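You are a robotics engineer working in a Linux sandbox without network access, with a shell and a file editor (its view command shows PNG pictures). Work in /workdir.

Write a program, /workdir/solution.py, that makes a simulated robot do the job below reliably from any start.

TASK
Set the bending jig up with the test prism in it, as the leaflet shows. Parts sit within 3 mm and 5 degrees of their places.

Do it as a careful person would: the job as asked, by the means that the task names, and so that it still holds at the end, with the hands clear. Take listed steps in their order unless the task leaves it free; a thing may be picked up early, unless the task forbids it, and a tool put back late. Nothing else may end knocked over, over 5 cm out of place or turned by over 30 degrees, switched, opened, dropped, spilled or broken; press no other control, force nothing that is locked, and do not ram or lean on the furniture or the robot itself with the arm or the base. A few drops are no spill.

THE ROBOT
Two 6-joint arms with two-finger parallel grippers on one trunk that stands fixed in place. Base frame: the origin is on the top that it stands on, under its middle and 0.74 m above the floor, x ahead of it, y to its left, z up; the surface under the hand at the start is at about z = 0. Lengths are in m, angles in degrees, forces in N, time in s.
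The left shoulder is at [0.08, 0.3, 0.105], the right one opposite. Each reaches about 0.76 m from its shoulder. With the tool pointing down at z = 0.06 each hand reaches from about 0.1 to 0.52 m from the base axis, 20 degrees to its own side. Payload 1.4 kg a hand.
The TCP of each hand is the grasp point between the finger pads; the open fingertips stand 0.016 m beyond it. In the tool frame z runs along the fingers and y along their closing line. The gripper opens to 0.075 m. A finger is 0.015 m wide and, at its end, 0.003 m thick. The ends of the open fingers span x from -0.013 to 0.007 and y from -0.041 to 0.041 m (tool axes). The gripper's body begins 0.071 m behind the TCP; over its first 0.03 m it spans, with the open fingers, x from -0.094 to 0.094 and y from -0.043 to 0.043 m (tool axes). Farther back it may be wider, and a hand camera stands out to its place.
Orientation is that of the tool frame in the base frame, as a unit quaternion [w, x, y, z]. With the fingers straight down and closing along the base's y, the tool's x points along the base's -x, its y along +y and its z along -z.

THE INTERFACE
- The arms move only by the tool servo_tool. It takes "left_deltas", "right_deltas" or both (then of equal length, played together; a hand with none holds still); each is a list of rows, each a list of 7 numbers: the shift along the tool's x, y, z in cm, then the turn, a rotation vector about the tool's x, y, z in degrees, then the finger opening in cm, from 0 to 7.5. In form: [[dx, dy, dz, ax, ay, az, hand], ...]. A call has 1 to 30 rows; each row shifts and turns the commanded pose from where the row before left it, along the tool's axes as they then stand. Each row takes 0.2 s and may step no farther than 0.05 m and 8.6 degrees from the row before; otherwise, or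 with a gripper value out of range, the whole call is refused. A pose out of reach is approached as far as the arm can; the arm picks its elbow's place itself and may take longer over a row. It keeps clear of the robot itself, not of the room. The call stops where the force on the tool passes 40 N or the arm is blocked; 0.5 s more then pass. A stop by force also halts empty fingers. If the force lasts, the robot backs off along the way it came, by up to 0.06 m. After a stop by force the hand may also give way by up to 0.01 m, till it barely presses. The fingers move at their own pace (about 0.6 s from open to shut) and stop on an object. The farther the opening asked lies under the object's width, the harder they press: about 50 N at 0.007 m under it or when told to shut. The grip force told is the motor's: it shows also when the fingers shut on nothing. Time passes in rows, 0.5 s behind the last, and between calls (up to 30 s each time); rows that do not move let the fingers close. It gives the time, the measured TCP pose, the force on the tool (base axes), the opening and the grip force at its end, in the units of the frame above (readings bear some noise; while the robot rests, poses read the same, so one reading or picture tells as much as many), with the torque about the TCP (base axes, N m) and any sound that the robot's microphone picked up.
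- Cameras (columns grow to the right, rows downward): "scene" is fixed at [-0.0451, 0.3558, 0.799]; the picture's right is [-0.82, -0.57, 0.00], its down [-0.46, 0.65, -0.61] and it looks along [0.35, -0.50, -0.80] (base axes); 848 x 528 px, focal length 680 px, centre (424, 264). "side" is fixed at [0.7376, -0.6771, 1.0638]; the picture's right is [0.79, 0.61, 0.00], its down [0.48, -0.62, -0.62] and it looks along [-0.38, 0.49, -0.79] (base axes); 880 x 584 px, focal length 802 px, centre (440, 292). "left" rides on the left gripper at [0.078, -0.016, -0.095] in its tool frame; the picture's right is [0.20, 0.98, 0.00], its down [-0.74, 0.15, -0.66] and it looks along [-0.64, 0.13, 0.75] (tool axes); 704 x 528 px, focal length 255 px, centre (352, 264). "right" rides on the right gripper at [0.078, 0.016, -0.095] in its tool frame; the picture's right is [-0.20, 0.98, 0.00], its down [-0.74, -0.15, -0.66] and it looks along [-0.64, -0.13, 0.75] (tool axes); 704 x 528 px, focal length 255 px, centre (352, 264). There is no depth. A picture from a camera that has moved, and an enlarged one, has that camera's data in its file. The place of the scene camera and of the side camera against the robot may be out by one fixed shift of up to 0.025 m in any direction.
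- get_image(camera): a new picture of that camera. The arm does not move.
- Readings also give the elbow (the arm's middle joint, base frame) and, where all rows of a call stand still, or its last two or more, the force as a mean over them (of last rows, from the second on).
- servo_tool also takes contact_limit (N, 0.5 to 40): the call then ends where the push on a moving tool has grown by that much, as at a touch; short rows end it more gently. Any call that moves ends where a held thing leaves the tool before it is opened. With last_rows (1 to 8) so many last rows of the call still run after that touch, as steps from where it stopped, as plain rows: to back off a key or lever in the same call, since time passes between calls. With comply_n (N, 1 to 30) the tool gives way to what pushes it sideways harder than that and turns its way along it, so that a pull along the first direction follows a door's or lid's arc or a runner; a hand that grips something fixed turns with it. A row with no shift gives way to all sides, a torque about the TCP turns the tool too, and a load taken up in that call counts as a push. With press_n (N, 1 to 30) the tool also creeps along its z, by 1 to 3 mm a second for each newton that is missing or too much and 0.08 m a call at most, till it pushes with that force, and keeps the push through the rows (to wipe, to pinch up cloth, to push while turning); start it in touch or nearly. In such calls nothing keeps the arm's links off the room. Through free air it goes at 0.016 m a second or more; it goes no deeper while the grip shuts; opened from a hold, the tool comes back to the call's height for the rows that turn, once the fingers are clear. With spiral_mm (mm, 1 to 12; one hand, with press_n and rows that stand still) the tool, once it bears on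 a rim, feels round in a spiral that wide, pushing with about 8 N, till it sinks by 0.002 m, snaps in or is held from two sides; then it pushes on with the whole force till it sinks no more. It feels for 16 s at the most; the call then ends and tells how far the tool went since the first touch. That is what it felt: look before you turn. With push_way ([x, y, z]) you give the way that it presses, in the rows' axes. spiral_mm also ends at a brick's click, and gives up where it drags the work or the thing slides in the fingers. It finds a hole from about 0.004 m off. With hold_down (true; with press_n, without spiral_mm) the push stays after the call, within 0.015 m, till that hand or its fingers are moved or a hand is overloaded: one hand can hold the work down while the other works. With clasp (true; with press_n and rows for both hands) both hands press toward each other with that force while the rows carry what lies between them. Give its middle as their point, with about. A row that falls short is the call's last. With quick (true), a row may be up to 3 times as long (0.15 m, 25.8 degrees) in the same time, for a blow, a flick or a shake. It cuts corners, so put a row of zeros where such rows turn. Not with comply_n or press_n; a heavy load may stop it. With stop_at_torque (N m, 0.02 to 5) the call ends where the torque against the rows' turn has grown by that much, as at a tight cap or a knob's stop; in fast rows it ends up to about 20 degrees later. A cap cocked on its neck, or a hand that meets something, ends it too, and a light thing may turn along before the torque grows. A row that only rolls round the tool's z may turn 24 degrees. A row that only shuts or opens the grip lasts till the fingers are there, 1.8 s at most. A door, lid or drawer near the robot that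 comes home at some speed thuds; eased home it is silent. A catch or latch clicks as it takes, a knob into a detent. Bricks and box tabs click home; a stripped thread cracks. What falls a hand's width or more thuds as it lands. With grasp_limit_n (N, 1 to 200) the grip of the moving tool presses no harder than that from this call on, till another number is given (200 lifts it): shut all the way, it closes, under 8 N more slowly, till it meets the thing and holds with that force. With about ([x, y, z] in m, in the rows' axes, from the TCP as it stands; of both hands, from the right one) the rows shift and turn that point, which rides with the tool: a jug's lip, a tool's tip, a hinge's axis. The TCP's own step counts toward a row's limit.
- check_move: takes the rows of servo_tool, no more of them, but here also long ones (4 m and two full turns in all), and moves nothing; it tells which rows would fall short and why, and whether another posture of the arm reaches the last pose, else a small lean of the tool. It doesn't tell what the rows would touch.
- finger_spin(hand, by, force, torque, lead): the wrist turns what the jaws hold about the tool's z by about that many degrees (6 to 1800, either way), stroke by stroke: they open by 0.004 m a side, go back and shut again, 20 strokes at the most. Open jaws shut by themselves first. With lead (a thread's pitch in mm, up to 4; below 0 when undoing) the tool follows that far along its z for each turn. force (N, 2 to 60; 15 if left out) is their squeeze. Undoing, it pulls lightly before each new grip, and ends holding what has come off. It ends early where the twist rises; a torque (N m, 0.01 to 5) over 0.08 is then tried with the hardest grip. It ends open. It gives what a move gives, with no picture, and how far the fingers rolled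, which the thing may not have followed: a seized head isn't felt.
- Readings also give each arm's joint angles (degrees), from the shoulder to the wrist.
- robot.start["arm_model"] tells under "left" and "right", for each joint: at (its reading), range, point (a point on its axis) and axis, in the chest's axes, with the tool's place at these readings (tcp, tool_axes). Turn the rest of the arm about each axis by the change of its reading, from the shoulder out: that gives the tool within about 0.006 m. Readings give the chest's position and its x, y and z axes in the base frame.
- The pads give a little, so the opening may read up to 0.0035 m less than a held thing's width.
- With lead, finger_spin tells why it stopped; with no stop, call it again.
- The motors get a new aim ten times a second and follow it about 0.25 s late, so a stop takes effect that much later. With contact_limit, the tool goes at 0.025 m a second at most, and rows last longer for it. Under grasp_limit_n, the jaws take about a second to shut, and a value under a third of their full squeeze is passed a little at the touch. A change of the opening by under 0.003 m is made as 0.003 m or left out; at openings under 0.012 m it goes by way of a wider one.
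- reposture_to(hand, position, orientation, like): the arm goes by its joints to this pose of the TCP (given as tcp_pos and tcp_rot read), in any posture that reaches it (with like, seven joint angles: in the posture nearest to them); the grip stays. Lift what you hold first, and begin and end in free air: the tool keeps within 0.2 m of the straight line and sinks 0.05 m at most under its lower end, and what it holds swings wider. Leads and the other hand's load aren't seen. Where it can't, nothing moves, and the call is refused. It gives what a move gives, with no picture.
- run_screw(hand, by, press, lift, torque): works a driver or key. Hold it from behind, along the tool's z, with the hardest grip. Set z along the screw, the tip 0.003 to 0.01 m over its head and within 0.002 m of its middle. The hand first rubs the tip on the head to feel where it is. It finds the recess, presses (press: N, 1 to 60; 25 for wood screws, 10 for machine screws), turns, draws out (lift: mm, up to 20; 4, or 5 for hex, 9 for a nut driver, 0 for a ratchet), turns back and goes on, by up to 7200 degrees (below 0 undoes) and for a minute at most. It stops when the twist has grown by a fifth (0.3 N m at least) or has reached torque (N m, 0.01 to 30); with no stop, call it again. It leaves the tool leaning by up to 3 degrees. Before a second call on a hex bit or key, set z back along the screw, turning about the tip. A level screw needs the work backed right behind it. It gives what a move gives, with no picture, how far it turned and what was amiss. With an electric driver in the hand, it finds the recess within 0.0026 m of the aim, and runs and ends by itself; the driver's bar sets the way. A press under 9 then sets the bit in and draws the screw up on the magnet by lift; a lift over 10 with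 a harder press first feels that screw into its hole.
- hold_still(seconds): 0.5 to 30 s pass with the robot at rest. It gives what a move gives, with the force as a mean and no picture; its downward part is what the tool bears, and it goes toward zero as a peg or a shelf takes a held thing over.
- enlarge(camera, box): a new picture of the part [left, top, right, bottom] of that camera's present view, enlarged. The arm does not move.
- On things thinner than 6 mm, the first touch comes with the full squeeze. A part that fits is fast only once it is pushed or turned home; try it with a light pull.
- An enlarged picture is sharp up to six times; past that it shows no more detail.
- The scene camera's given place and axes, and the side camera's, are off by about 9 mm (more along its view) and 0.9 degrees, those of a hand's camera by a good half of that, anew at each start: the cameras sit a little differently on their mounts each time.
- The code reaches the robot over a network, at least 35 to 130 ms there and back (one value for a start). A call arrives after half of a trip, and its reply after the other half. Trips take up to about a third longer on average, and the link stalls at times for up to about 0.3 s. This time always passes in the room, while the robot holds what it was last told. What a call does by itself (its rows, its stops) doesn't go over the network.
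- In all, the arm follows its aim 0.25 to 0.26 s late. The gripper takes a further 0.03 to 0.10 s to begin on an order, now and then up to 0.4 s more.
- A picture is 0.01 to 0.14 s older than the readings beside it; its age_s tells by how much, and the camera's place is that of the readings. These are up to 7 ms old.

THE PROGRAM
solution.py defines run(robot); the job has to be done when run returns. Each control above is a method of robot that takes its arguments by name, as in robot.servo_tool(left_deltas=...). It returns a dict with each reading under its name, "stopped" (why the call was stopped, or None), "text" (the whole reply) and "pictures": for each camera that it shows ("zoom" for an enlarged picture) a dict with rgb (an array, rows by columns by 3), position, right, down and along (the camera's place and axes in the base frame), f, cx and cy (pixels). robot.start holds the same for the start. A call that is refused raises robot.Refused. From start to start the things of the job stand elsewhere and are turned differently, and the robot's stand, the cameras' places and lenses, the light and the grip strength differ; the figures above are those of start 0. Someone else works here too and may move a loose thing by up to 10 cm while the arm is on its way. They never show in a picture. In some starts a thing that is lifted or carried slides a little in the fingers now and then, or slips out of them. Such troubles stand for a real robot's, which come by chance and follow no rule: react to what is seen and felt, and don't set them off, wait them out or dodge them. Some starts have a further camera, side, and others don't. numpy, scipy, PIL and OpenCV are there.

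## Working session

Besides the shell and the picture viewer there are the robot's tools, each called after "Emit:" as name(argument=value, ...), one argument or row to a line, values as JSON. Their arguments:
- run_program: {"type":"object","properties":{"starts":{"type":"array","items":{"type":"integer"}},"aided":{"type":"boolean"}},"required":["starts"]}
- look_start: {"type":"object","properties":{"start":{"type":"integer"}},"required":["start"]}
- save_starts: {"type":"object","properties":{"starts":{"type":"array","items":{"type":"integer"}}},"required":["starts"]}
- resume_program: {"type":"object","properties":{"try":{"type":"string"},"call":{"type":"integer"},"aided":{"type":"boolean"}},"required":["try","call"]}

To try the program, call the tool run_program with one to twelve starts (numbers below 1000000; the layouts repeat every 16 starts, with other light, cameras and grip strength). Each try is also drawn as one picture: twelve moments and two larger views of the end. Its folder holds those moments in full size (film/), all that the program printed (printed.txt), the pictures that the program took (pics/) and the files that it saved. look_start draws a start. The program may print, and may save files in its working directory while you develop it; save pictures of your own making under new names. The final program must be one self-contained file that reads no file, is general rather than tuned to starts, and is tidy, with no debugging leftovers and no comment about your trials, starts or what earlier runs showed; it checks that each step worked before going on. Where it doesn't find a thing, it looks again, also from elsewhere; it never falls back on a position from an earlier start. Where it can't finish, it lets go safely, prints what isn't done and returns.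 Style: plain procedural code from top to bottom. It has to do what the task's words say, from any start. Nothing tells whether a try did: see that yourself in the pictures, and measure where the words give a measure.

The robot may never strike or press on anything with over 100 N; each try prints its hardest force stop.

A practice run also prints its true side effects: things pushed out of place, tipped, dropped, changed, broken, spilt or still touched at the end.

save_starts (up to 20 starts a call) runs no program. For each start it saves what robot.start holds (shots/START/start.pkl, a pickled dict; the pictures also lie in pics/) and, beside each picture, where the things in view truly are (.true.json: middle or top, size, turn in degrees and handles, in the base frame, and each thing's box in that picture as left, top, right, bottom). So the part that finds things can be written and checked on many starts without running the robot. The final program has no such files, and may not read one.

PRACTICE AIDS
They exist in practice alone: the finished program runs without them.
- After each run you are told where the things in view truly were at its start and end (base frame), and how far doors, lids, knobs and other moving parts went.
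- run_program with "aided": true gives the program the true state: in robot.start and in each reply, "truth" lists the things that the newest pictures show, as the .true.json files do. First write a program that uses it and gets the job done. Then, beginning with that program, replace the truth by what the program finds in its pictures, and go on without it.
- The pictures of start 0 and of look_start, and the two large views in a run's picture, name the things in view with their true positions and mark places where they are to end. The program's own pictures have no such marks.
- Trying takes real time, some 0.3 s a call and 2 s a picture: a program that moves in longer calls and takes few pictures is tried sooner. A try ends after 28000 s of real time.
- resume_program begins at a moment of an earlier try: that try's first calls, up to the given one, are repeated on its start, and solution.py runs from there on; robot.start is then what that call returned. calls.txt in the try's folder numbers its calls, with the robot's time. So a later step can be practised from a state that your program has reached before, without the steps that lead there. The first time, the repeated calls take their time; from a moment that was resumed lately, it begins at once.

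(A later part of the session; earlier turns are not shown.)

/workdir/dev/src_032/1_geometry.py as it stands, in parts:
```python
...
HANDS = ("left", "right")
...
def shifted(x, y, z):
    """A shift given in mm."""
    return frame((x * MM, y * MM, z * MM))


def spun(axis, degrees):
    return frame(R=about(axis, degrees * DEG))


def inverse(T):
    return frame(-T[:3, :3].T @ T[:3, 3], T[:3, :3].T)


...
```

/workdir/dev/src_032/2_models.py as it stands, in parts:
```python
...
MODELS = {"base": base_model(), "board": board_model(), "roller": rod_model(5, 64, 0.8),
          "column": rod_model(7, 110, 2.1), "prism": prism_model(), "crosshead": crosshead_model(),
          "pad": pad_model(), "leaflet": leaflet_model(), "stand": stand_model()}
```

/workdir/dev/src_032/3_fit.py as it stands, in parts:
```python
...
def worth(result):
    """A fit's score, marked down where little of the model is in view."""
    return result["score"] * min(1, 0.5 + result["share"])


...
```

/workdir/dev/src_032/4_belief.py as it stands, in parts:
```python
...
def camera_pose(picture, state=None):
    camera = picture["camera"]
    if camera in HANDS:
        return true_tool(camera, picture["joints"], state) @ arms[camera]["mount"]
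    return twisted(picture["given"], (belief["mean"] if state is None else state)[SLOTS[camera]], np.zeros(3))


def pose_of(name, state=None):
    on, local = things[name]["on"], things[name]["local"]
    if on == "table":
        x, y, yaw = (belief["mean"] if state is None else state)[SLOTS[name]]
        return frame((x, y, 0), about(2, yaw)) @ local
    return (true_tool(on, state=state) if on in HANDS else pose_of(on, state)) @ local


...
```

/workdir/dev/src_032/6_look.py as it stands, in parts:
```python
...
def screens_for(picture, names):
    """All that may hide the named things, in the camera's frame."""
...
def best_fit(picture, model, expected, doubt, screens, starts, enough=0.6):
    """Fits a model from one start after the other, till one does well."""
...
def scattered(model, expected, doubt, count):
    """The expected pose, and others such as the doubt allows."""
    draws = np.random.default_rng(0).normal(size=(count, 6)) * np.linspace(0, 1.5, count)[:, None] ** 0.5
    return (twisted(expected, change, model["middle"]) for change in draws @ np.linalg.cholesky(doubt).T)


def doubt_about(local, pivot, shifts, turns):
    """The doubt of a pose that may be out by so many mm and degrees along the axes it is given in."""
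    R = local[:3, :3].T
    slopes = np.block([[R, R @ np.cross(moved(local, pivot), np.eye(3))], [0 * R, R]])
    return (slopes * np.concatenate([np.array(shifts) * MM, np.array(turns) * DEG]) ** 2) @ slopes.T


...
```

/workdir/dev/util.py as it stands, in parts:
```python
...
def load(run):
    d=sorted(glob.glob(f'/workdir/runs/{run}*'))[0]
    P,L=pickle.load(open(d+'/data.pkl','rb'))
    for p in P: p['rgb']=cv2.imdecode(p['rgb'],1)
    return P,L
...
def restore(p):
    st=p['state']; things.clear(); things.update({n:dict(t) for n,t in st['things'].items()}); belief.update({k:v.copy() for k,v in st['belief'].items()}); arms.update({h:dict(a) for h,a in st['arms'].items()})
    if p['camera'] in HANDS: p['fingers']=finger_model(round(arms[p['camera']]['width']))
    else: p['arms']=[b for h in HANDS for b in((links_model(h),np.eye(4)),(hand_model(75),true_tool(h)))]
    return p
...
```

```bash
cd /workdir && cat dev/hooks.py dev/inj.sh dev/res.sh dev/ed.py dev/g.sh dev/show.py dev/util.py dev/finds.py dev/held.py; ls dev runs | head -120
```

```text
# ======== development hooks
import time as _time, pickle as _pickle, traceback as _tb
np.set_printoptions(precision=2, suppress=True, linewidth=200)
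_D = {"n": 0, "calls": 0, "t": 0, "pics": [], "t0": _time.time()}
_LOG = open("log.txt", "w") if __name__ != "__main__" else None
def _log(*a): print(f"[{_D['calls']} {_D['t']:.0f}s]", *a, flush=True, file=_LOG)
def _wrap(name, after=None, before=None):
    f = globals()[name]
    def g(*a, **k):
        if before: before(*a, **k)
        r = f(*a, **k)
        if after: after(r, *a, **k)
        return r
    globals()[name] = g
class _Robot:
    def __init__(s, r): s.r = r; s.start = r.start; s.Refused = r.Refused
    def __getattr__(s, n):
        def f(**k):
            _D["calls"] += 1
            r = getattr(s.r, n)(**k); _D["t"] = r.get("t", _D["t"]); _D["reply"] = r
            if r.get("truth"): _D["truth"] = r["truth"]
            if r.get("stopped"): _log("STOPPED", r["stopped"])
            for l in r["text"].splitlines():
                if "sound" in l.lower() or "heard" in l.lower() or "short" in l.lower(): _log("TEXT", l[:200])
            return r
        return f
def _pic(p, *a, **k):
    _D["n"] += 1; p["n"] = _D["n"]; p["marks"] = []
    q = {k: v for k, v in p.items() if k in ("f", "cx", "cy", "camera", "given", "joints", "n", "marks")}
    q["state"] = dict(call=_D["calls"], things={n: dict(t) for n, t in things.items()}, belief={k: v.copy() for k, v in belief.items()}, arms={h: dict(a) for h, a in arms.items()}, truth=_D.get("truth"))
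    q["rgb"] = cv2.imencode(".jpg", p["rgb"], [cv2.IMWRITE_JPEG_QUALITY, 97, cv2.IMWRITE_JPEG_SAMPLING_FACTOR, cv2.IMWRITE_JPEG_SAMPLING_FACTOR_444])[1]
    _D["pics"].append(q)
_wrap("shoot", _pic)
def _kind(model): return next((k for k, m in MODELS.items() if m["points"] is model["points"]), "fingers")
def _bf(r, picture, model, expected, doubt, screens, starts, *a):
    c = twist(expected, r["pose"], model["middle"])
    _log(f"  fit #{picture.get('n')} {picture['camera']} f{picture['f']:.0f} {_kind(model)} s={r['score']:.2f} sh={r['share']:.2f} chi={c @ np.linalg.solve(doubt, c):.0f}", (c[:3] / MM).round(1), (c[3:] / DEG).round(1))
    if "marks" in picture: picture["marks"].append((_kind(model), r["score"], pixels(picture, moved(r["pose"], visible_edges(picture, model, r["pose"], screens)[0])).astype(np.float32)))
_wrap("best_fit", _bf)
_wrap("candidates", lambda r, name, picture, *a: _log(f"  cand #{picture.get('n')} {picture['camera']} {name}", [(round(float(e["merit"]), 2), (e["pose"][:3, 3] / MM).round().astype(int).tolist()) for e in r[:3]]))
def _bh(r, name, holds, take=None, put=None, margins=None):
    import sys
    if "plan_take" in (sys._getframe(2).f_code.co_name, sys._getframe(3).f_code.co_name) or sys._getframe(3).f_code.co_name == "put":
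        _log("PLAN", name, r and (r["hand"], round(float(r["cost"]), 2), *[(joints_to(r["hand"], r[k] @ r["grasp"]) / DEG).round().astype(int).tolist() for k in ("take", "put") if k in r], (inverse(r["grasp"])[:3, 3] / MM).round().tolist(), r["opening"]))
_wrap("best_hold", _bh)
_wrap("plan_lay_aside", lambda r, hand, name, *a: _log("ASIDE", name, (r[:3, 3] / MM).round()))
def _gl(tag):
    def f(r, hand, *a):
        T = true_tool(hand); goal = true_tool(hand, arms[hand]["aim"]); rep = _D["reply"]
        _log(f"  {tag} {hand[0]} z={goal[2,3]/MM:.0f} err", ((T[:3, 3] - goal[:3, 3]) / MM).round(1), f"{gap(T, goal)[1]/DEG:.1f}", "F", np.round(rep[hand + "_contact_force"]), f"w={arms[hand]['width']:.1f}", "sag", (arms[hand]["sag"] / DEG).round(1))
    return f
_wrap("shift_height", _gl("shift"))
_wrap("swing_through", _gl("swing"))
_wrap("lose", lambda r, name: _log("LOST", name, (last_places[name][-1] / MM).round()))
def _found(r, name):
    T = pose_of(name); _log("FOUND", name, things[name]["on"], (T[:3, 3] / MM).round(), "z", T[:3, 2].round(2), "#", _D["n"])
_wrap("find", _found)
_wrap("survey", lambda r: (_log("SURVEY", {n: (pose_of(n)[:2, 3] / MM).round().astype(int).tolist() for n in things if things[n]["on"] == "table"}), _log("ARMS", *[f"{(belief['mean'][SLOTS[h]][:6]/DEG).round(1)} {(belief['mean'][SLOTS[h]][12:15]/MM).round()}" for h in HANDS])))
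def _la(r, hand, name):
    if things[name]["on"] == support_of(name):
        L = things[name]["local"]; S = min(SEATS[kind(name)], key=lambda S: gap(S, L)[0]); k = PARTS[kind(name)]["axis"]
        if name == "pad": _log("CHECK xh", ((things["crosshead"]["local"] @ L)[:3, 3] / MM - [0, 0, 111]).round(1), (things["crosshead"]["local"][:3, 3] / MM - [0, 0, 80]).round(1))
        _log("CHECK", name, ((L[:3, 3] - S[:3, 3]) / MM).round(1), f"{np.arccos(min(1, abs(L[:3, k] @ S[:3, k]))) / DEG:.1f}")
_wrap("look_at", _la)
_wrap("set_fingers", lambda r, hand, o: _log("  fingers", hand, o, arms[hand]["width"], _D["reply"][hand + "_finger_force"]))
def _seat(r, hand, name, on, seat):
    D = r @ inverse(seat); _log("  SEAT", name, ((r[:3, 3] - seat[:3, 3]) / MM).round(1), (turn_vector(D[:3, :3]) / DEG).round(1))
_wrap("look_at_seat", _seat)
_Mishap_init = Mishap.__init__
Mishap.__init__ = lambda s, m: (_log("MISHAP", m), Exception.__init__(s, m))[1]
_run = run
def run(robot):
    try:
        _run(_Robot(robot))
    except Exception:
        print(_tb.format_exc())
    _log("END real", round(_time.time() - _D["t0"]), "cpu", round(_time.process_time()), "MB", __import__("resource").getrusage(0).ru_maxrss // 1024)
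    _pickle.dump((_D["pics"], None), open("data.pkl", "wb"))
#!/bin/sh
# dev/inj.sh COUNT [pool] : builds a solution with injected drops
cd /workdir; ./build.sh; echo "_COUNT = $1; _POOL = ${2:-ORDER}" >> solution.py; cat dev/drop2.py >> solution.py
#!/bin/sh
# dev/res.sh RUN PIC : builds a resuming solution and prints the call number
cd /workdir; ./build.sh; echo "_FROM = ('$1', $2)" >> solution.py; cat dev/resume.py >> solution.py
python3 -c "
import pickle
P,_=pickle.load(open('runs/$1/data.pkl','rb')); c=[p for p in P if p['n']==$2][0]['state']['call']; print('call',c)
print([l for l in open('runs/$1/calls.txt').read().splitlines() if l.split()[0].strip(':.')==str(c)][0][:150])"
def sub(f,a,b,n=1):
    f='/workdir/src/'+f if not f.startswith('/') else f
    s=open(f).read(); assert s.count(a)>=1,(f,a); assert n==0 or s.count(a)==n,(f,a,s.count(a)); open(f,'w').write(s.replace(a,b))
def between(f,a,b,new):
    f='/workdir/src/'+f
    s=open(f).read(); i=s.index(a); j=s.index(b,i+1) if b else len(s); open(f,'w').write(s[:i]+new+s[j:])
#!/bin/sh
# dev/g.sh RUN [from-call to-call] : events only, or everything within calls
f=$(ls -d /workdir/runs/$1* | sort|head -1)/log.txt
if [ -z "$2" ]; then grep -E "STOP|ARMS|INJ|TRUE|SURVEY|MISH|TEXT|LOST|FOUND|ASIDE|CHECK|Trace|Error|END|jig is" $f | cut -c1-150
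else awk -v a=$2 -v b=$3 '{n=substr($1,2)+0} n>=a && n<=b' $f | sed 's/ sag .*//' | cut -c1-${W:-150}; fi
import sys
exec(open('/workdir/dev/util.py').read())
P,_=load(sys.argv[1]); ims=[]
sc=float(os.environ.get('S',0.6))
for n in sys.argv[2:]:
    p=[p for p in P if p['n']==int(n)][0]; im=p['rgb'].copy(); last={}
    for k,s,pts in p['marks']: last[k]=(s,pts)
    for (k,(s,pts)),col in zip(last.items(),[(255,0,0),(0,255,0),(255,255,0),(0,255,255)]*3):
        if not os.environ.get('RAW'):
            for a in pts: cv2.circle(im,(int((a[0]-.5)*16),int((a[1]-.5)*16)),14,col,-1,cv2.LINE_AA,4)
    cv2.putText(im,f"{n} "+' '.join(f'{k} {s:.2f}' for k,(s,_) in last.items()),(5,25),0,.8,(255,0,255),2); ims.append(im)
mont(ims,'/tmp/a.png',min(len(ims),3 if sc<.8 else 2),sc)
import pickle,cv2,numpy as np,glob,os
for _f in sorted(glob.glob('/workdir/src/*.py')): exec(compile(open(_f).read(),_f,'exec'))
np.set_printoptions(precision=2,suppress=True,linewidth=170)
def load(run):
    d=sorted(glob.glob(f'/workdir/runs/{run}*'))[0]
    P,L=pickle.load(open(d+'/data.pkl','rb'))
    for p in P: p['rgb']=cv2.imdecode(p['rgb'],1)
    return P,L
def mont(ims,out='/tmp/a.png',cols=2,scale=1.0):
    ims=[cv2.resize(i,None,fx=scale,fy=scale,interpolation=cv2.INTER_AREA if scale<1 else cv2.INTER_CUBIC) for i in ims]
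    W=max(i.shape[1] for i in ims);H=max(i.shape[0] for i in ims)
    m=np.zeros((H*((len(ims)+cols-1)//cols),W*cols,3),np.uint8)
    for k,i in enumerate(ims):
        if i.ndim==2: i=np.dstack([i]*3)
        m[(k//cols)*H:(k//cols)*H+i.shape[0],(k%cols)*W:(k%cols)*W+i.shape[1]]=i
    cv2.imwrite(out,m[...,::-1])
def draw(p,m,T,screens=(),im=None,col=(255,0,0)):
    im=p['rgb'].copy() if im is None else im
    for a in pixels(p,moved(T,visible_edges(p,m,T,screens)[0])): cv2.circle(im,(int((a[0]-.5)*16),int((a[1]-.5)*16)),10,col,-1,cv2.LINE_AA,4)
    return im
def rpose(r,h):
    q=r[h+'_tcp_rot']
    return frame(r[h+'_tcp_pos'],Rotation.from_quat([q[1],q[2],q[3],q[0]]).as_matrix())
def cpose(p):
    u,_,v=np.linalg.svd(np.stack([p['right'],p['down'],p['along']],1))
    return frame(p['position'],u@v)
def jread(r,h):
    a=np.array(r[h+'_joint angles'])[[0,1,3,4,5,6]]; a[4]-=90
    return a*DEG*([-1,1,1,1,-1,-1] if h=='left' else 1)
import json
KIND={'bending jig base':'base','jig parts board':'board','test prism':'prism','crosshead':'crosshead','pressure pad':'pad','leaflet':'leaflet','support roller':'roller','guide column':'column'}
def true_pose(t):
    k=KIND[t['name']]; c=t['centre']
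    if k=='roller': return frame(c)@spun(2,t['yaw'])@spun(0,90)
    return frame([c[0],c[1],c[2] if k in('prism','column') else t['foot_top_z'][0]])@spun(2,t['yaw']+(90 if k=='crosshead' else 0))
def truths(s):
    T={}
    for f in sorted(glob.glob(f'/workdir/shots/{s}/pics/*.true.json')):
        for t in json.load(open(f))['things']: T[KIND[t['name']]]=true_pose(t)
    return T
def shot(s): return pickle.load(open(f'/workdir/shots/{s}/start.pkl','rb'))
def restore(p):
    st=p['state']; things.clear(); things.update({n:dict(t) for n,t in st['things'].items()}); belief.update({k:v.copy() for k,v in st['belief'].items()}); arms.update({h:dict(a) for h,a in st['arms'].items()})
    if p['camera'] in HANDS: p['fingers']=finger_model(round(arms[p['camera']]['width']))
    else: p['arms']=[b for h in HANDS for b in((links_model(h),np.eye(4)),(hand_model(75),true_tool(h)))]
    return p
def pic(P,n): return restore([p for p in P if p['n']==n][0])
import sys,re
exec(open('/workdir/dev/util.py').read())
# replays the first hand pictures of each search for a lost part, on the table and on the supports
for d in sorted(sum((glob.glob('/workdir/runs/'+a) for a in sys.argv[1:]),[])):
    if not os.path.exists(d+'/log.txt') or not os.path.exists(d+'/data.pkl'): continue
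    L=open(d+'/log.txt').read().splitlines()
    eps=[]; cur=None
    for l in L:
        c=int(l[1:].split()[0])
        m=re.search(r'LOST (.*?) \[(.*)\]',l)
        if m and (cur is None): cur=dict(name=m[1],call=c,near=np.array(m[2].split(),float)*MM)
        m=re.search(r'FOUND (.*?) (table|board|base|crosshead) \[(.*?)\] z \[(.*?)\] # (\d+)',l)
        if m and cur: cur.update(on=m[2],pos=np.array(m[3].split(),float),last=int(m[5]))
        m=re.search(r'fingers \w+ 0 ([\d.]+)',l)
        if m and cur and 'pos' in cur and float(m[1])>5: eps.append(cur); cur=None
    if not eps: continue
    try: P,_=load(d.split('/')[-1])
    except Exception: continue
    for e in eps:
        qs=[q for q in P if q['state']['call']>e['call'] and q['n']<=e['last'] and q['camera'] in HANDS and q['f']<300 and e['name'] not in q['state']['things']][:2]
        for q in qs:
            out=[]
            for how in 'ts':
                p=restore(q); allot_seats(); table_tones.clear(); shoot=lambda *a: p; last_places.clear()
                ok=seek(e['name'],p,turned_rests(e['name'],4),e['near'],NEARBY) if how=='t' else seek_on_supports(e['name'],p)
                out.append('-' if not ok else 'ok' if np.linalg.norm(pose_of(e['name'])[:3,3]/MM-e['pos'])<14 else 'BAD')
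            print(d.split('/')[-1],q['n'],e['name'].replace(' ',''),e['on'],*out,flush=True)
import sys
exec(open('/workdir/dev/util.py').read())
if len(sys.argv)>3:
    z=float(sys.argv[3])
    @lru_cache(64)
    def finger_model(opening):
        model = empty_model(); add_fingers(model, opening)
        add_hull(model, rectangle(-90, -2, -50, 50, z) + rectangle(-90, -2, -50, 50, -150))
        return finished(model, 1, 50)
name=sys.argv[2]
for d in sorted(glob.glob('/workdir/runs/'+sys.argv[1])):
    P,_=load(d.split('/')[-1]); first=None; out=[]
    for p in P:
        t=p['state']['things'].get(name)
        if not t or t['on']!=p['camera']: first=None; continue
        restore(p)
        if first is None: first=t['local']; cur=first
        things[name]['local']=cur
        a=refit(name, p, (3, 0.4, 3), (0.6, 4, 0.6), 4); b=refit(name, p, (7, 0.4, 9), (0.6, 12, 0.6), 40, 1)
        w=better(a,b); cur=w['local']
        out.append(f"{a['score']:.2f}/{b['score']:.2f}:{(cur[0,3]-first[0,3])/MM:.1f},{(cur[2,3]-first[2,3])/MM:.1f},{turn_vector(cur[:3,:3]@first[:3,:3].T)[1]/DEG:.1f}")
    print(d.split('_')[-1],*out[:7])
dev:
armcal.pkl
armcal.py
base.json
cal.py
calf.py
calmodels.py
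drop.py
drop2.py
ed.py
finds.py
fric.py
fric2.py
g.sh
held.py
homes.py
hooks.py
inj.sh
k0.py
plan.py
push.py
reg.pkl
res.sh
resume.py
seat.py
show.py
src_007
src_010
src_012
src_019
src_021
src_022
src_024
src_026
src_029
src_031
src_032
src_old
supp.py
survey.py
touch.py
tour.py
util.py
v0.py

runs:
002_start0
003_start0
004_start13
004_start7
005_start4
006_start1
006_start2
006_start7
007_start13
008_start13
008_start7
009_start0
009_start3
009_start4
009_start8
010_start0
011_start21
011_start22
011_start25
011_start26
012_start27
012_start28
012_start30
012_start31
012_start33
012_start34
013_start1
013_start10
013_start2
013_start5
014_start1
014_start2
014_start4
014_start5
015_start2
016_start10
016_start13
016_start2
016_start8
017_start0
018_start2
019_start100
019_start101
019_start102
019_start103
019_start104
019_start105
019_start106
019_start107
019_start108
019_start109
019_start110
019_start111
021_start112
021_start113
021_start114
021_start115
021_start116
021_start117
021_start118
021_start119
021_start120
021_start121
021_start122
021_start123
022_start124
022_start125
022_start126
022_start127
022_start128
022_start129
022_start130
022_start131
022_start132
```

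```bash
cd /workdir && dev/g.sh 032_start218 | tail -20; S=0.6 python3 dev/show.py 032_start218 67 68 69 70 71 72 73 74 76; cat dev/drop2.py
```

```text
[29 94s] ARMS [ 0.6  0.5 -0.1 -1.1  3.5 -3.9] [-5.  8. -1.] [-0.1 -0.2  0.2  2.8  0.  -0.6] [12.  0. -4.]
[39 116s] TEXT heard: thud
[40 117s] INJECT roller 1 [ 472. -154.  129.]
[41 118s] MISHAP injected drop of roller 1
[41 118s] LOST roller 1 [ 472. -153.  129.]
[44 120s] FOUND roller 1 table [ 473. -204.    5.] z [-0.37 -0.93  0.  ] # 19
[67 169s] CHECK roller 1 [-0.1  0.6 -0.1] 0.4
[95 224s] CHECK roller 2 [-0.7 -1.3 -0.3] 1.2
[114 260s] CHECK prism [ 0.6  0.6 -0.7] 0.1
[135 300s] CHECK column 1 [0.5 0.5 0. ] 0.5
[155 338s] CHECK column 2 [-0.6 -0.   0.2] 0.1
[179 390s] CHECK crosshead [ 0.9  0.9 -0.6] 0.2
[195 435s] TEXT heard: thud
[196 436s] INJECT pad [517.  41. 129.]
[197 437s] MISHAP injected drop of pad
[197 437s] LOST pad [516.  41. 139.]
[200 439s] FOUND pad table [589.  75.   0.] z [0. 0. 1.] # 68
[226 488s] CHECK xh [ 2.5 -0.   2. ] [0.6 1.1 0.6]
[226 488s] CHECK pad [-1.  -1.8  1.4] 0.2
[229 503s] END real 1308 cpu 83 MB 238


# ======== injected drops on the way
import os as _os
_rng = np.random.default_rng([int(_time.time() * 1000) % 100000, _os.getpid()])
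_todo = {n: int(_rng.uniform(6, 40)) for n in _rng.choice(_POOL, _COUNT, replace=False)}
_follow = follow
def _callers():
    import sys
    f, out = sys._getframe(1), []
    while f: out.append(f.f_code.co_name); f = f.f_back
    return out
def follow(hand, path, *more):
    import sys
    name = next(iter(held_by(hand)), None)
    if name in _todo and arms[hand]["opening"] == 0 and {"take", "travel"} & set(_callers()):
        k = _todo[name]
        if k < len(path):
            del _todo[name]
            robot = rig["robot"]; grip = arms[hand]["grip"]
            class R:
                def __getattr__(s, n): return getattr(robot, n)
                def servo_tool(s, **kw):
                    rows = kw[hand + "_deltas"]
                    if len(rows) < 30 or k + 3 == 30:
                        for row in rows[-3:]: row[6] = min(75, grip + 6) / 10
                    return robot.servo_tool(**kw)
            rig["robot"] = R()
            try: _follow(hand, path[:k + 3])
            finally: rig["robot"] = robot
            arms[hand]["opening"] = min(75, grip + 6); _follow(hand, [arms[hand]["aim"]] * 2)
            _log("INJECT", name, (pose_of(name)[:3, 3] / MM).round())
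            arms[hand]["opening"] = 0; _follow(hand, [arms[hand]["aim"]] * 3)
            forget_command(hand)
            raise Mishap("injected drop of " + name)
        _todo[name] -= len(path)
    return _follow(hand, path, *more)
```

View /tmp/a.png

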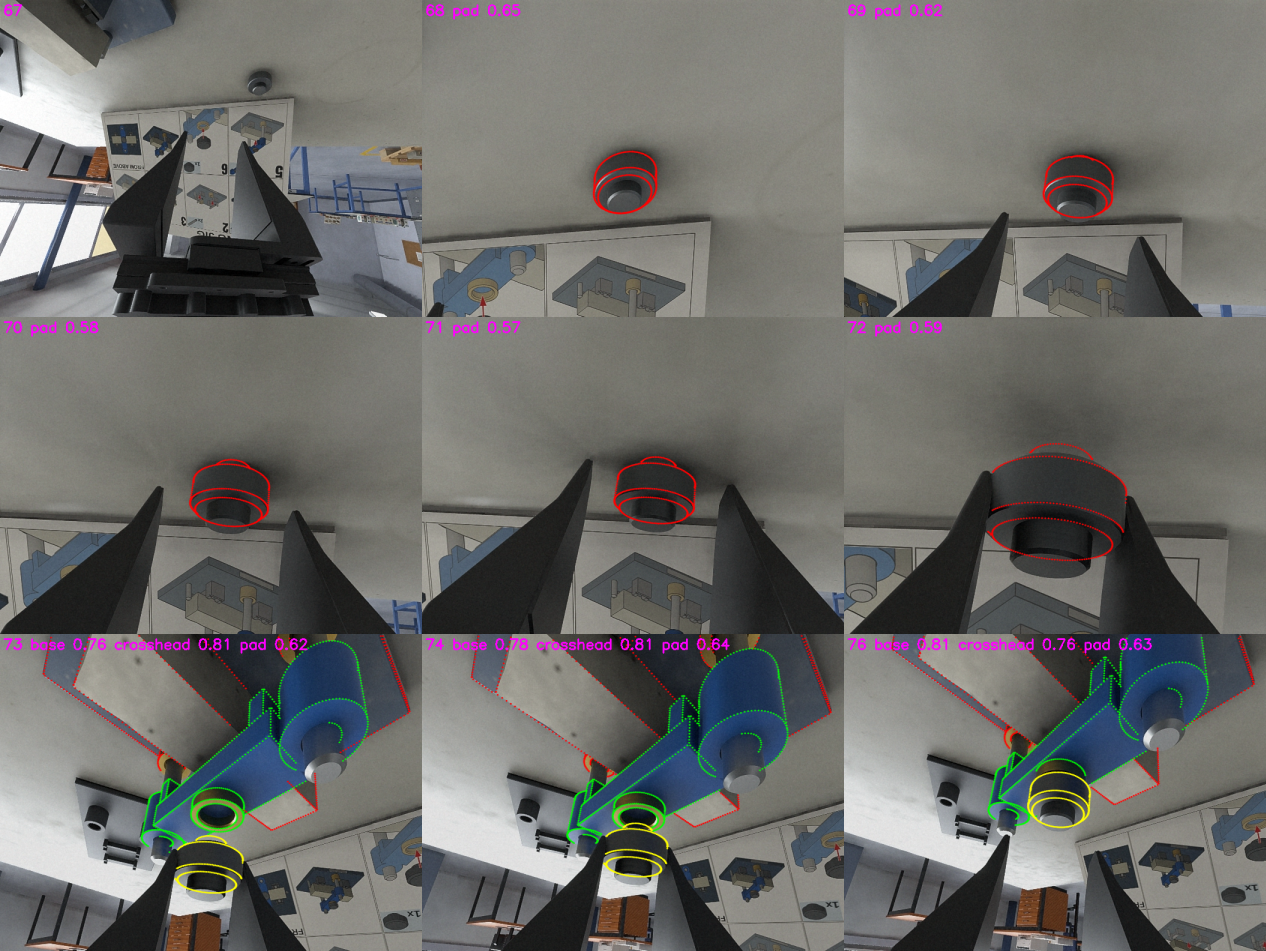

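```bash
cd /workdir && nproc && cat > dev/flip.py <<'EOF'
import sys
exec(open('/workdir/dev/util.py').read())
FLIP = shifted(0, 0, 28) @ spun(0, 180)
for d in sorted(sum((glob.glob('/workdir/runs/'+a) for a in sys.argv[1:]),[])):
    if not os.path.exists(d+'/data.pkl'): continue
    try: P,_=load(d.split('/')[-1])
    except Exception: continue
    out=[]
    for p in P:
        t=p['state']['things'].get('pad')
        if not t or p['camera'] not in HANDS or not any(k=='pad' for k,_,_ in p['marks']): continue
        restore(p); m=MODELS['pad']; sc=screens_for(p,['pad'])
        E=inverse(camera_pose(p))@pose_of('pad')
        D=doubt_about(np.eye(4),m['middle'],(4,4,4),(3,3,3))
        a=best_fit(p,m,E,D,sc,scattered(m,E,D,12),1)
        F=a['pose']@FLIP
        D=doubt_about(np.eye(4),m['middle'],(2,2,2),(3,3,3))
        b=best_fit(p,m,F,D,sc,scattered(m,F,D,6),1)
        out.append(f"{p['n']}{t['on'][0]}{'' if pose_of('pad')[2,2]>0.9 else '*'}:{100*worth(a):.0f}/{100*worth(b):.0f}")
    print(d.split('/')[-1],*out[:14],flush=True)
EOF
(timeout 550 python3 dev/flip.py '032*' > /tmp/f1.txt &  timeout 550 python3 dev/flip.py '031*' > /tmp/f2.txt & timeout 550 python3 dev/flip.py '030*' > /tmp/f3.txt & wait); cat /tmp/f1.txt /tmp/f2.txt /tmp/f3.txt
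```

```text
2
032_start210 58t:79/63 59t:82/66 60l:83/59 62b:82/60 63b:74/57 64b:84/60 65b:82/59 66l:90/62 67l:92/65 68l:91/66 69l:91/66 70l:92/66 71c:90/69
032_start211
032_start212 91t:82/63 92t:80/62 93l:80/57 94l:82/57 95l:78/57 96l:87/62 97c:85/68
032_start213 64t:81/64 65t:79/58 66l:79/54 67l:77/52 68l:76/53 69l:79/53 70c:80/63
032_start214 72t:82/67 73t:82/61 74l:82/66 75l:87/58 76l:87/59 77l:92/59 78c:88/69
032_start215 156t:79/64 157t:85/65 158l:87/63 159l:82/62 160l:85/62 161l:86/61 162c:86/67
032_start216 70t:79/63 71t:82/65 72l:81/57 73l:80/56 74l:82/57 75l:85/54 76c:83/66
032_start217 111t:87/67 112t:84/57 113l:90/59 114l:72/47 115l:76/51 116l:79/56 117c:88/66
032_start218 63t:84/65 64t:84/58 65t:85/60 66l:89/59 69t:61/72 70t:58/73 71t:58/76 72l:60/83 73l:62/86 74l:64/86 75l:67/85 76c:63/82
032_start219
031_start200 88t:85/67 89t:89/70 90t:89/69 93t:85/66 94t:90/70 95l:87/58 96l:80/56 97l:83/61 98l:86/57 99c:87/71
031_start201 64t:86/65 65t:82/55 66l:89/58 67l:79/51 68l:79/52 69l:83/56 70c:84/63
031_start202
031_start203
031_start204 98t:80/63 99t:80/64 100r:90/67 101r:88/66 102r:88/66 103r:87/64 104c:80/63
031_start205 60t:76/59 61t:76/60 62l:84/61 63l:81/59 64l:84/57 65l:87/57 66c:84/63
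031_start206 68t:77/62 69t:76/62 70l:86/60 71l:82/60 72l:76/64 73l:85/60 74c:85/68
031_start207 66t:80/64 67t:83/67 68l:92/69 70c:91/69 71c:88/68
031_start208 65t:81/64 66t:80/59 67l:81/53 68l:79/51 69l:75/49 70l:78/47 71c:82/66
031_start209 69t:83/64 70t:81/60 71r:81/56 72r:80/53 73r:76/50 74r:83/54 75c:85/68
030_start190 66t:80/63 67t:79/65 68l:83/57 69l:86/57 70l:84/63 71l:88/62 72c:86/69
030_start191 61t:77/64 62t:82/64 63t:80/63 64l:89/66 69t*:72/54 70t*:71/55 73t*:72/54 74t*:74/55 75l*:74/50 76l*:75/53 77t*:75/56
030_start192 59t:82/63 60t:86/63 61l:81/55 62l:85/54 63l:82/56 64l:85/52 65c:83/66
030_start193 107t:85/65 108t:81/59 109r:83/54 110r:84/57 111r:83/56 112r:86/61 113c:86/68
030_start194 77t:78/61 78t:77/61 79l:82/57 80l:84/58 81l:80/58 82l:85/58 83c:86/65
030_start195 72t:82/62 73t:83/62 74t:83/63 75l:83/59 87b*:36/32 95c:53/45 103b*:49/41 131c:51/48 138b*:51/46 165c:53/46 173b*:44/37 207b*:44/36 240b*:42/37
030_start196 79t:80/61 80t:77/61 81l:76/51 83c:88/70 84c:83/66
030_start197 63t:79/64 64t:79/60 65l:83/57 68t*:73/59 69t*:78/59 70l*:77/54 71l*:79/57 72t*:76/63 82b*:75/64 83b*:93/69 84b*:94/71 85r*:98/64 86r:96/64 87r:97/66
030_start198 60t:79/66 61t:83/65 62l:82/64 63l:88/58 64l:85/58 65l:90/57 66c:89/71
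030_start199
```

```bash
cd /workdir && dev/g.sh 032_start211 | tail -40 | head -30; S=0.6 python3 dev/show.py 032_start211 33 34 35 36 37 38 39 40 41
```

```text
[34 97s] SURVEY {'crosshead': [471, 346], 'leaflet': [651, -137], 'board': [431, -359], 'base': [325, -36], 'prism': [287, 300], 'pad': [586, 196]}
[34 97s] ARMS [-0.3 -0.  -0.2 -1.5 -1.4  2.6] [-7. -4. -2.] [-0.2  0.1  0.2  1.2 -0.5 -1.5] [ 7.  1. -1.]
[44 118s] INJECT roller 1 [313.   4. 129.]
[45 119s] MISHAP injected drop of roller 1
[45 119s] LOST roller 1 [313.   4. 129.]
[48 120s] FOUND roller 1 base [346. -43.  23.] z [-0.98  0.18 -0.01] # 23
[50 138s] CHECK roller 1 [-35.1  17.  -12.6] 32.7
[53 143s] CHECK roller 1 [-35.2  17.1 -12.4] 32.6
[70 168s] CHECK roller 1 [-0.4 -0.2  0.2] 0.3
[80 193s] TEXT heard: thud
[81 194s] INJECT roller 2 [ 360. -103.  110.]
[82 195s] MISHAP injected drop of roller 2
[82 195s] LOST roller 2 [ 360. -103.  110.]
[85 196s] FOUND roller 2 table [ 384. -125.    5.] z [-0.92 -0.38  0.  ] # 35
[103 232s] MISHAP the roller 2 can't be made out in the fingers
[116 260s] MISHAP the roller 2 does not go home
[129 286s] MISHAP the roller 2 has slid in the fingers
[134 302s] MISHAP the roller 2 has slid in the fingers
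[140 324s] MISHAP the roller 2 can't be made out in the fingers
[144 334s] MISHAP the roller 2 can't be made out in the fingers
[146 334s] MISHAP the roller 2 can't be made out in the fingers
[148 334s] MISHAP the roller 2 can't be made out in the fingers
[150 334s] MISHAP the roller 2 can't be made out in the fingers
[152 334s] MISHAP the roller 2 can't be made out in the fingers
[154 334s] MISHAP the roller 2 can't be made out in the fingers
[156 334s] MISHAP the roller 2 can't be made out in the fingers
[158 334s] MISHAP the roller 2 can't be made out in the fingers
[160 334s] MISHAP the roller 2 can't be made out in the fingers
[169 376s] LOST roller 2 [ 415. -432.   14.]
[173 388s] END real 1038 cpu 117 MB 229
```

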